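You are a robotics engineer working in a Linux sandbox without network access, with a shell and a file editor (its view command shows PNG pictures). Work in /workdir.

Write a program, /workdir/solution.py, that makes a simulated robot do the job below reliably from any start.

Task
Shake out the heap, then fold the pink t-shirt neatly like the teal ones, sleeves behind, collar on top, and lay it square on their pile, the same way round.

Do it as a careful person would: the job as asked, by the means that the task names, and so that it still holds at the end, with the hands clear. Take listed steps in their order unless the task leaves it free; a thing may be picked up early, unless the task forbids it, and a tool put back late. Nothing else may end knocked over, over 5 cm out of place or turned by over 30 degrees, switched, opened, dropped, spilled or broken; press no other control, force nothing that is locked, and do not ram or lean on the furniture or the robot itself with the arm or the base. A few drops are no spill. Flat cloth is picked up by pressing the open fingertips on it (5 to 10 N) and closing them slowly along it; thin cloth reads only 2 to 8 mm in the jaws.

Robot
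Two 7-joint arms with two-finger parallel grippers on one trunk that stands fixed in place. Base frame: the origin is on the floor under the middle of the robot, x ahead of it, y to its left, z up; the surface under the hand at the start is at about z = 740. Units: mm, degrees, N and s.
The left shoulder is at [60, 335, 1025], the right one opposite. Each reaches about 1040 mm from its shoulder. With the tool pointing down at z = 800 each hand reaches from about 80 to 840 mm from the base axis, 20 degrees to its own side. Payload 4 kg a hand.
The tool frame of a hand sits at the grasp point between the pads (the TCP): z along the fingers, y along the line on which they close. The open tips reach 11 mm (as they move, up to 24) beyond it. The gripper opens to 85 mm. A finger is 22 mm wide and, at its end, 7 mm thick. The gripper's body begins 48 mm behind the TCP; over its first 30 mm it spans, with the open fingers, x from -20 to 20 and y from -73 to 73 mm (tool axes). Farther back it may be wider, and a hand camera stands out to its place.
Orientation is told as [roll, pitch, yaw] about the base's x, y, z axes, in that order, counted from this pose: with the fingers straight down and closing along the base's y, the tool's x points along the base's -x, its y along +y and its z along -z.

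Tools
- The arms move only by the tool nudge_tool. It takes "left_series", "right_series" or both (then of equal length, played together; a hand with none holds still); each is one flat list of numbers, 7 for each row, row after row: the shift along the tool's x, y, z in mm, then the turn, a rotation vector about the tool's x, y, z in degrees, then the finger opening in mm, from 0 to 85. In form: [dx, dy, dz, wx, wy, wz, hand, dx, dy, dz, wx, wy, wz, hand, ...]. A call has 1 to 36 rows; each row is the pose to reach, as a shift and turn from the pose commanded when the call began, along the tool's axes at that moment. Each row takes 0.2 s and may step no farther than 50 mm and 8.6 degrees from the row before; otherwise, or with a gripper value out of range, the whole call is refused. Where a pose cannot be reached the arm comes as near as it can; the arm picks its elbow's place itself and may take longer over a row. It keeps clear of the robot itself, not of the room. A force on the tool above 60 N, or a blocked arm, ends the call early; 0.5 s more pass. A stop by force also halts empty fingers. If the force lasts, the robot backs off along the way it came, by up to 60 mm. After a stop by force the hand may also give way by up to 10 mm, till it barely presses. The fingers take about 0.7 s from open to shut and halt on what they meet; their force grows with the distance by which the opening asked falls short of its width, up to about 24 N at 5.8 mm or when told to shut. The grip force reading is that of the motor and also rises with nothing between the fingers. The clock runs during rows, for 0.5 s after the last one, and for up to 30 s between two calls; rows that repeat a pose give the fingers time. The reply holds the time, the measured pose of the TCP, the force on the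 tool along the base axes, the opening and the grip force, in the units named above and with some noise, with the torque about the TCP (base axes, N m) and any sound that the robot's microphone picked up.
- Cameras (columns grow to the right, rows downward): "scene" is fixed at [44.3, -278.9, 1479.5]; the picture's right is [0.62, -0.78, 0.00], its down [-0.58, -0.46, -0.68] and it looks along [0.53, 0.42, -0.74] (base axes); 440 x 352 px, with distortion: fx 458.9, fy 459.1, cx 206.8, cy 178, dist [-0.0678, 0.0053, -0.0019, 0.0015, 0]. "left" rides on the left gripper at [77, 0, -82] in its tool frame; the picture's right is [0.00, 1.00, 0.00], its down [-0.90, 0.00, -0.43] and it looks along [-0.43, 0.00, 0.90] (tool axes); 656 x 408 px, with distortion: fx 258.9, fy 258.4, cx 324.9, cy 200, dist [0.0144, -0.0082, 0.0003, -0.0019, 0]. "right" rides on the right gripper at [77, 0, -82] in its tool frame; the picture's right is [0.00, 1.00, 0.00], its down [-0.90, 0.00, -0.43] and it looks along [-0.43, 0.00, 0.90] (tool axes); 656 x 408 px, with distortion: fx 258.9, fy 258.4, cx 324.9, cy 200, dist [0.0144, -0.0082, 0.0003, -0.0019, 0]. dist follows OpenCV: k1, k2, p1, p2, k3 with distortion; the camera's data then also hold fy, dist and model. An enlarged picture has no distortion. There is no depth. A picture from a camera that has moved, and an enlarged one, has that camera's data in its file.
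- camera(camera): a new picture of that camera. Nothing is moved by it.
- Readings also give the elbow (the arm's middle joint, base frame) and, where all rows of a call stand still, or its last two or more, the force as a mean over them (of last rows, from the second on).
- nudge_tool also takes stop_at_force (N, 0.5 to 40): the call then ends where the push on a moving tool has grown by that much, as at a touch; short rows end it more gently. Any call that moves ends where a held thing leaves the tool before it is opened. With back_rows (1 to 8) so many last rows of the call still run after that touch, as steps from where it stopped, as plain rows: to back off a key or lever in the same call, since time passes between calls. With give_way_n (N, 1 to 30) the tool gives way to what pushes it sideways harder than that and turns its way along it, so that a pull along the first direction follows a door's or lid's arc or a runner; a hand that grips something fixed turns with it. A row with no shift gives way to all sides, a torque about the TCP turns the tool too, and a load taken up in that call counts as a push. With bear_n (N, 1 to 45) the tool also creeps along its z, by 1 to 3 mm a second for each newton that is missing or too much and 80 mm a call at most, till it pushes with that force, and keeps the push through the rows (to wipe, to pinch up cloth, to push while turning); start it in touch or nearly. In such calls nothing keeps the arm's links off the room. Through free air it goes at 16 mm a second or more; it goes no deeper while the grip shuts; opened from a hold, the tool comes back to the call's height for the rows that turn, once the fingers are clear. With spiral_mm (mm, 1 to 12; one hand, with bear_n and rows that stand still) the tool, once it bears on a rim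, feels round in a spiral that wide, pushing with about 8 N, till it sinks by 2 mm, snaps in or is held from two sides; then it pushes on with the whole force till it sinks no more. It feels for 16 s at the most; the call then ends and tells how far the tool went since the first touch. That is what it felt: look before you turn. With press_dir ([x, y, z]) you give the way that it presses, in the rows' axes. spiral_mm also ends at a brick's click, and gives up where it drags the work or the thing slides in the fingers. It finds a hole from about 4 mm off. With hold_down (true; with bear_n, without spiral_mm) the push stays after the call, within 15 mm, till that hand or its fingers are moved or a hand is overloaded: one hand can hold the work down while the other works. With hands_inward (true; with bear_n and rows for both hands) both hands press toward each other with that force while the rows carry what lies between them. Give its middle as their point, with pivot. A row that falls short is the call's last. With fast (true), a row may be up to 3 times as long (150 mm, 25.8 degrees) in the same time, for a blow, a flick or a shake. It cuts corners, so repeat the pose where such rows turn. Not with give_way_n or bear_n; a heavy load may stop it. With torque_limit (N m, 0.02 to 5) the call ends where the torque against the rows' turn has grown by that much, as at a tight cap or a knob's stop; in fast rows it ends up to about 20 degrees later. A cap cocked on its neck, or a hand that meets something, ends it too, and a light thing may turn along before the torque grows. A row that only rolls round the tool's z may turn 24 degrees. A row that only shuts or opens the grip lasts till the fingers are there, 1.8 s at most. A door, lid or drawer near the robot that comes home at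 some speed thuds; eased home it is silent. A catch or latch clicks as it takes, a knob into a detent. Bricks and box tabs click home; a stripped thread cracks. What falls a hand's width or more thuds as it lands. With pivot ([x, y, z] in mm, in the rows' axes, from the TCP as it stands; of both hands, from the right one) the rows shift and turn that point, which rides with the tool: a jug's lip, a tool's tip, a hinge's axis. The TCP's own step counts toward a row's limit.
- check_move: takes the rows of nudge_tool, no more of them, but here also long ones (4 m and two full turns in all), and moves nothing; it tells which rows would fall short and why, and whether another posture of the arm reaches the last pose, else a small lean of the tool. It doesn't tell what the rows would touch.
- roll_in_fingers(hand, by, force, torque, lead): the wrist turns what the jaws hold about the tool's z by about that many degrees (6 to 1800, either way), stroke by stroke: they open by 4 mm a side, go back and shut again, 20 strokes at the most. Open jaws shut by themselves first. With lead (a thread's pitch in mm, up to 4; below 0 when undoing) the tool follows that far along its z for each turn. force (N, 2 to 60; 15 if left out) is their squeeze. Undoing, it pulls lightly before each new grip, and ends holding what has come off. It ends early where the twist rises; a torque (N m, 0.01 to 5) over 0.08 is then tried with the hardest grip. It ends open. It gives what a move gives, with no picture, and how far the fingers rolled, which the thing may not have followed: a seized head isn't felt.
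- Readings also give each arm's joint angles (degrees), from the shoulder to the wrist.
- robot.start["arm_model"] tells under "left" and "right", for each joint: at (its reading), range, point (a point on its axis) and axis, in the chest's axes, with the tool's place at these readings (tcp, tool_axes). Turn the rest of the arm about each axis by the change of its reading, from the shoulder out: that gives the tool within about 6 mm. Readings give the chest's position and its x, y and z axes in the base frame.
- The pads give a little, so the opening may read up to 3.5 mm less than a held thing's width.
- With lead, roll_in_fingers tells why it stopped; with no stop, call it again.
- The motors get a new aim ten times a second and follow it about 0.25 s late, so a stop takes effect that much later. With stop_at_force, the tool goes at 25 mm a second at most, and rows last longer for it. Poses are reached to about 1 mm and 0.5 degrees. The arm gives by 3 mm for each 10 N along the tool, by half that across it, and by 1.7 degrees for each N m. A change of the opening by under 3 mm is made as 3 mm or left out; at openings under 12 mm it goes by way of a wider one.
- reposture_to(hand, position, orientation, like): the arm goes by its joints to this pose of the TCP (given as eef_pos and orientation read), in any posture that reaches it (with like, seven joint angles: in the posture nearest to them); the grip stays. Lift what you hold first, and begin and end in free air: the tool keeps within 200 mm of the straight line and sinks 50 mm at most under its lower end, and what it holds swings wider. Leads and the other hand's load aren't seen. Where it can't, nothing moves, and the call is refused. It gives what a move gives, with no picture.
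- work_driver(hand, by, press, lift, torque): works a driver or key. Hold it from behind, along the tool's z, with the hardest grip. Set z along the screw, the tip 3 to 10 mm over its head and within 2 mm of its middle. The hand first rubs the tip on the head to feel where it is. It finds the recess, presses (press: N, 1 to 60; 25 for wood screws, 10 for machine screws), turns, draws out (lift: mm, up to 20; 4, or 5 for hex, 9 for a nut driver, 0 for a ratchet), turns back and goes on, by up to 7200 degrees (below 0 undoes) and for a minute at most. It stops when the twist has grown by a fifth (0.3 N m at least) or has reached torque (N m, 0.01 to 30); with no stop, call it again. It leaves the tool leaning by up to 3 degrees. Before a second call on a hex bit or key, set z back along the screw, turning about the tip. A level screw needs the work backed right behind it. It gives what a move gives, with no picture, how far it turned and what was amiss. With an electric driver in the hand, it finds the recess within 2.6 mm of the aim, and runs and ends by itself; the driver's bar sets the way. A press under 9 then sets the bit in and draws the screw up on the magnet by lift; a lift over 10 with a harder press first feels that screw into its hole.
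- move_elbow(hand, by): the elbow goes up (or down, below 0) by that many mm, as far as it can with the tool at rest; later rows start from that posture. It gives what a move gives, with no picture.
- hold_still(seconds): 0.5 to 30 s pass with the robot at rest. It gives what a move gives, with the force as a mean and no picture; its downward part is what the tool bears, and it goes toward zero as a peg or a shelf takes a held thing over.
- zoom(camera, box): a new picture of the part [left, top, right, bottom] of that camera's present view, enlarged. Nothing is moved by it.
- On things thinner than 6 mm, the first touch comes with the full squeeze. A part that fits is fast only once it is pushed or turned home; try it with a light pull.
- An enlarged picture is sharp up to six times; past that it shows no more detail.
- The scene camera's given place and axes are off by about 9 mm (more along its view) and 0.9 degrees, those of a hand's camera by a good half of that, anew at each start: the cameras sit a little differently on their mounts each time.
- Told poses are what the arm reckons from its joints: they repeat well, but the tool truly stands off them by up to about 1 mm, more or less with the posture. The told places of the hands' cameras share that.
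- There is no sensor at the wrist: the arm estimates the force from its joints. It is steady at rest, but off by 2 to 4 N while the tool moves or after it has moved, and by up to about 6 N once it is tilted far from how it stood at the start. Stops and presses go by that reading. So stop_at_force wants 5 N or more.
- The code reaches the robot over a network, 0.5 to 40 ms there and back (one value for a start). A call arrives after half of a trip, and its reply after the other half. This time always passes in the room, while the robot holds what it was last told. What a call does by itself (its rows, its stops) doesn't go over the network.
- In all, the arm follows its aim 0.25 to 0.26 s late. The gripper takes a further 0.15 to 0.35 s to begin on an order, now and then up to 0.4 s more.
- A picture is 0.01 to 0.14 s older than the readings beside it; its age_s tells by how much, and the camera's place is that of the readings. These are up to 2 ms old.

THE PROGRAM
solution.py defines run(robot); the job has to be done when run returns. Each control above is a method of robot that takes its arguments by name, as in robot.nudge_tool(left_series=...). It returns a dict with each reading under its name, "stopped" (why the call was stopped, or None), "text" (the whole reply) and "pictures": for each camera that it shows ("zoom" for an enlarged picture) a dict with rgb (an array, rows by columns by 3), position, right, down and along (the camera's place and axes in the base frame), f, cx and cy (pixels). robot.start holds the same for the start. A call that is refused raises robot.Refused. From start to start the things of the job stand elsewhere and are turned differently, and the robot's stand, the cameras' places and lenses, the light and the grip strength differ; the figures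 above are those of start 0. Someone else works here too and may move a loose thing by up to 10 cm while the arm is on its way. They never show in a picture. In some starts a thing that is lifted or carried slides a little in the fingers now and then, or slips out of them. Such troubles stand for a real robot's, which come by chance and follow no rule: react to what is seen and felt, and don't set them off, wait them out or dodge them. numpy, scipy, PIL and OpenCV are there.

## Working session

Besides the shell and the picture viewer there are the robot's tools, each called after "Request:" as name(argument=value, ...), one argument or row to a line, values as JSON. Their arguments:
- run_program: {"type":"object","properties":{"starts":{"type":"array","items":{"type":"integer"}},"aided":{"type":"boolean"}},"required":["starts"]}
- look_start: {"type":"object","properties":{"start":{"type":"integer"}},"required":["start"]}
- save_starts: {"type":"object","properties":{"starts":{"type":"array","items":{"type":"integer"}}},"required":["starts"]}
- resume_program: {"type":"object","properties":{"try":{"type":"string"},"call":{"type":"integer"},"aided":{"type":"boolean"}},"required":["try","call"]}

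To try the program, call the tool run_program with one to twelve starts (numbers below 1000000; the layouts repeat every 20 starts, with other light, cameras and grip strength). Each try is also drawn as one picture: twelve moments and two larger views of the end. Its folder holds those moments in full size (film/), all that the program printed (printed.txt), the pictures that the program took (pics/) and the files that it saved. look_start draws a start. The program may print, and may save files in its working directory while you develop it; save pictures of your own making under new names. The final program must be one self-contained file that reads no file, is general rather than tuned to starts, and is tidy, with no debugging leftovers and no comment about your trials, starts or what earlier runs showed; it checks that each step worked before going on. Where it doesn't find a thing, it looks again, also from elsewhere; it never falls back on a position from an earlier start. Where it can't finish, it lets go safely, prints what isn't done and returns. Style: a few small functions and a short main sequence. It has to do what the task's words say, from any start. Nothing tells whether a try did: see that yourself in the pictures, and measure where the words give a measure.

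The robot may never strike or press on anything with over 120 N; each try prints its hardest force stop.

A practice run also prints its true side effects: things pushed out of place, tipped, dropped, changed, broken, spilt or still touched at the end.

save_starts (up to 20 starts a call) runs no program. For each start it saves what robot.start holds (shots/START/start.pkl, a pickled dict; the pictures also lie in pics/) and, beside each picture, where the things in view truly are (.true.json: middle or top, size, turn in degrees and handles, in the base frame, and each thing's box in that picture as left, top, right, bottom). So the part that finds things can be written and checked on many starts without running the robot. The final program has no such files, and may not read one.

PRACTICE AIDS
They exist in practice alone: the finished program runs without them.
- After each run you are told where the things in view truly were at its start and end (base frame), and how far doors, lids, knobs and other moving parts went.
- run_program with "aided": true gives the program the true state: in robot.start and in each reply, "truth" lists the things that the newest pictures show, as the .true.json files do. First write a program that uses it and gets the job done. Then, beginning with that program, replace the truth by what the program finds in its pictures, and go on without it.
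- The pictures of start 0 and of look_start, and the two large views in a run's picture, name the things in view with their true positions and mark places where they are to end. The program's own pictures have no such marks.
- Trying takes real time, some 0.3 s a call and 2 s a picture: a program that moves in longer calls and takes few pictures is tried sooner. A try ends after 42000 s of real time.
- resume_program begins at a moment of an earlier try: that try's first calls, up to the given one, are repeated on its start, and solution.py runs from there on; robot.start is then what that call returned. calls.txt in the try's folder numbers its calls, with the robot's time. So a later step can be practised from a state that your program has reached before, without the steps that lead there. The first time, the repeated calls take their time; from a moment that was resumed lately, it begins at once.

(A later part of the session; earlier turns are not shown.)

View /workdir/runs/041_start134/film.png

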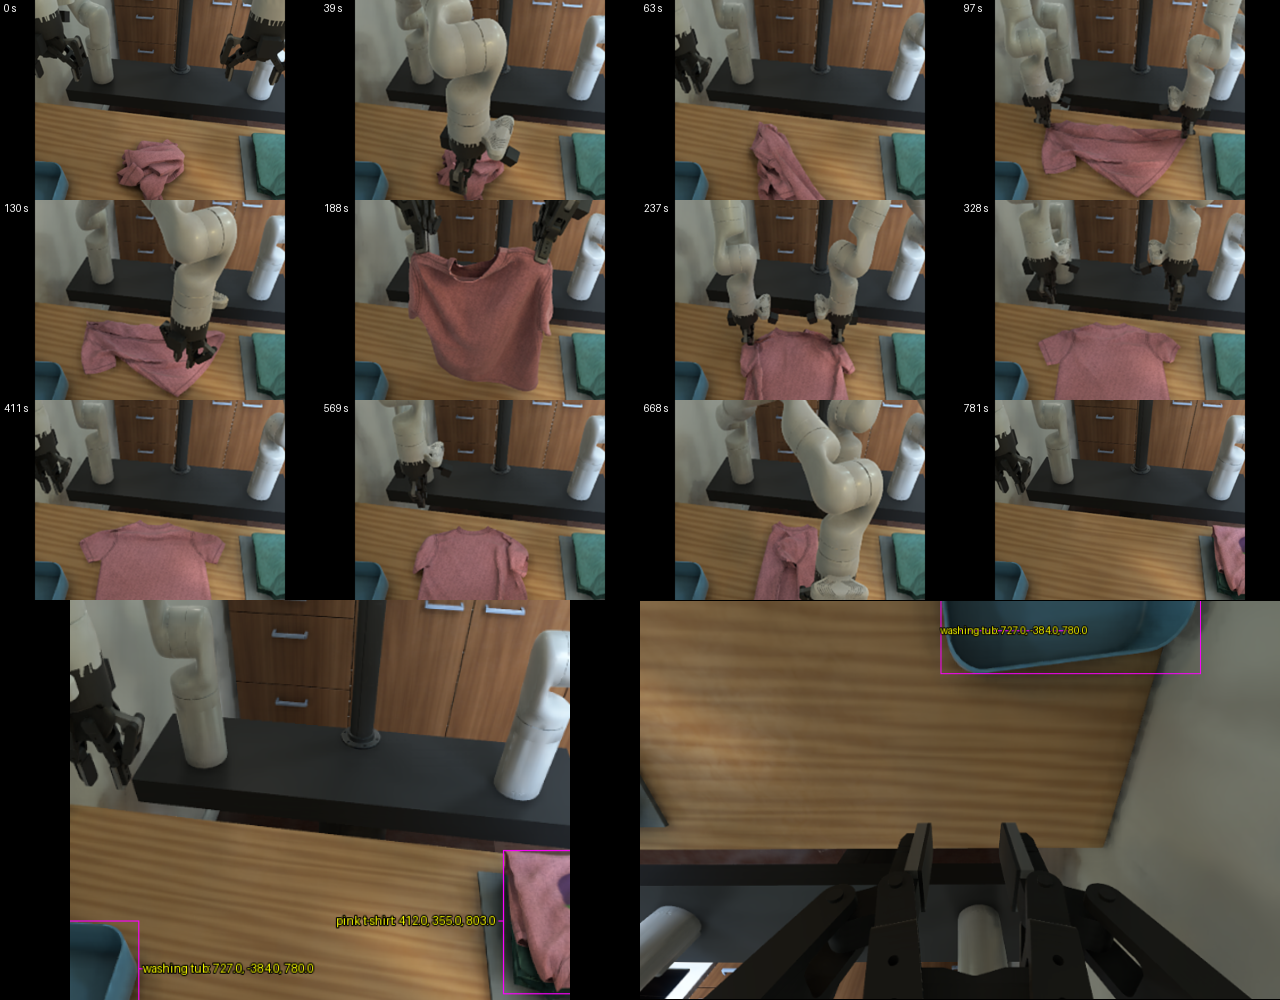

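```bash
cd /workdir; cmp solution.py runs/041_start137/solution.py && echo "same as tested"; python3 -m py_compile solution.py && echo compiles; grep -nE 'open\(|pickle|truth|NOTE|imwrite|imread|\.load' solution.py; grep -n 'print(' solution.py; wc -l solution.py; cat runs/041_*/printed.txt | sort | uniq -c; grep -l '^Setback' runs/041_*/printed.txt
```

```text
same as tested
compiles
821:            print("While letting go:", why)
1004:            print("While shaking out:", why)
1109:            print("While folding:", why)
1149:            print("While stacking:", why)
1174:            print("Done: the shirt lies folded on the pile.")
1177:            print("Setback:", why)
1179:    print("Not done: the shirt does not lie neatly folded on the pile.")
1179 solution.py
     12 Done: the shirt lies folded on the pile.
      3 Setback: a side did not fold straight
      1 Setback: stopped in row 2 (right hand): the arm was blocked (upper arm on something outside); the commanded pose is now the measured one
      4 Setback: the shirt is not folded neatly
      1 Setback: the shirt would not lie flat
      8 While shaking out: the jaws closed on nothing
      2 While shaking out: the shirt slipped from a hand
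runs/041_start122/printed.txt
runs/041_start128/printed.txt
runs/041_start133/printed.txt
runs/041_start136/printed.txt
runs/041_start138/printed.txt
```

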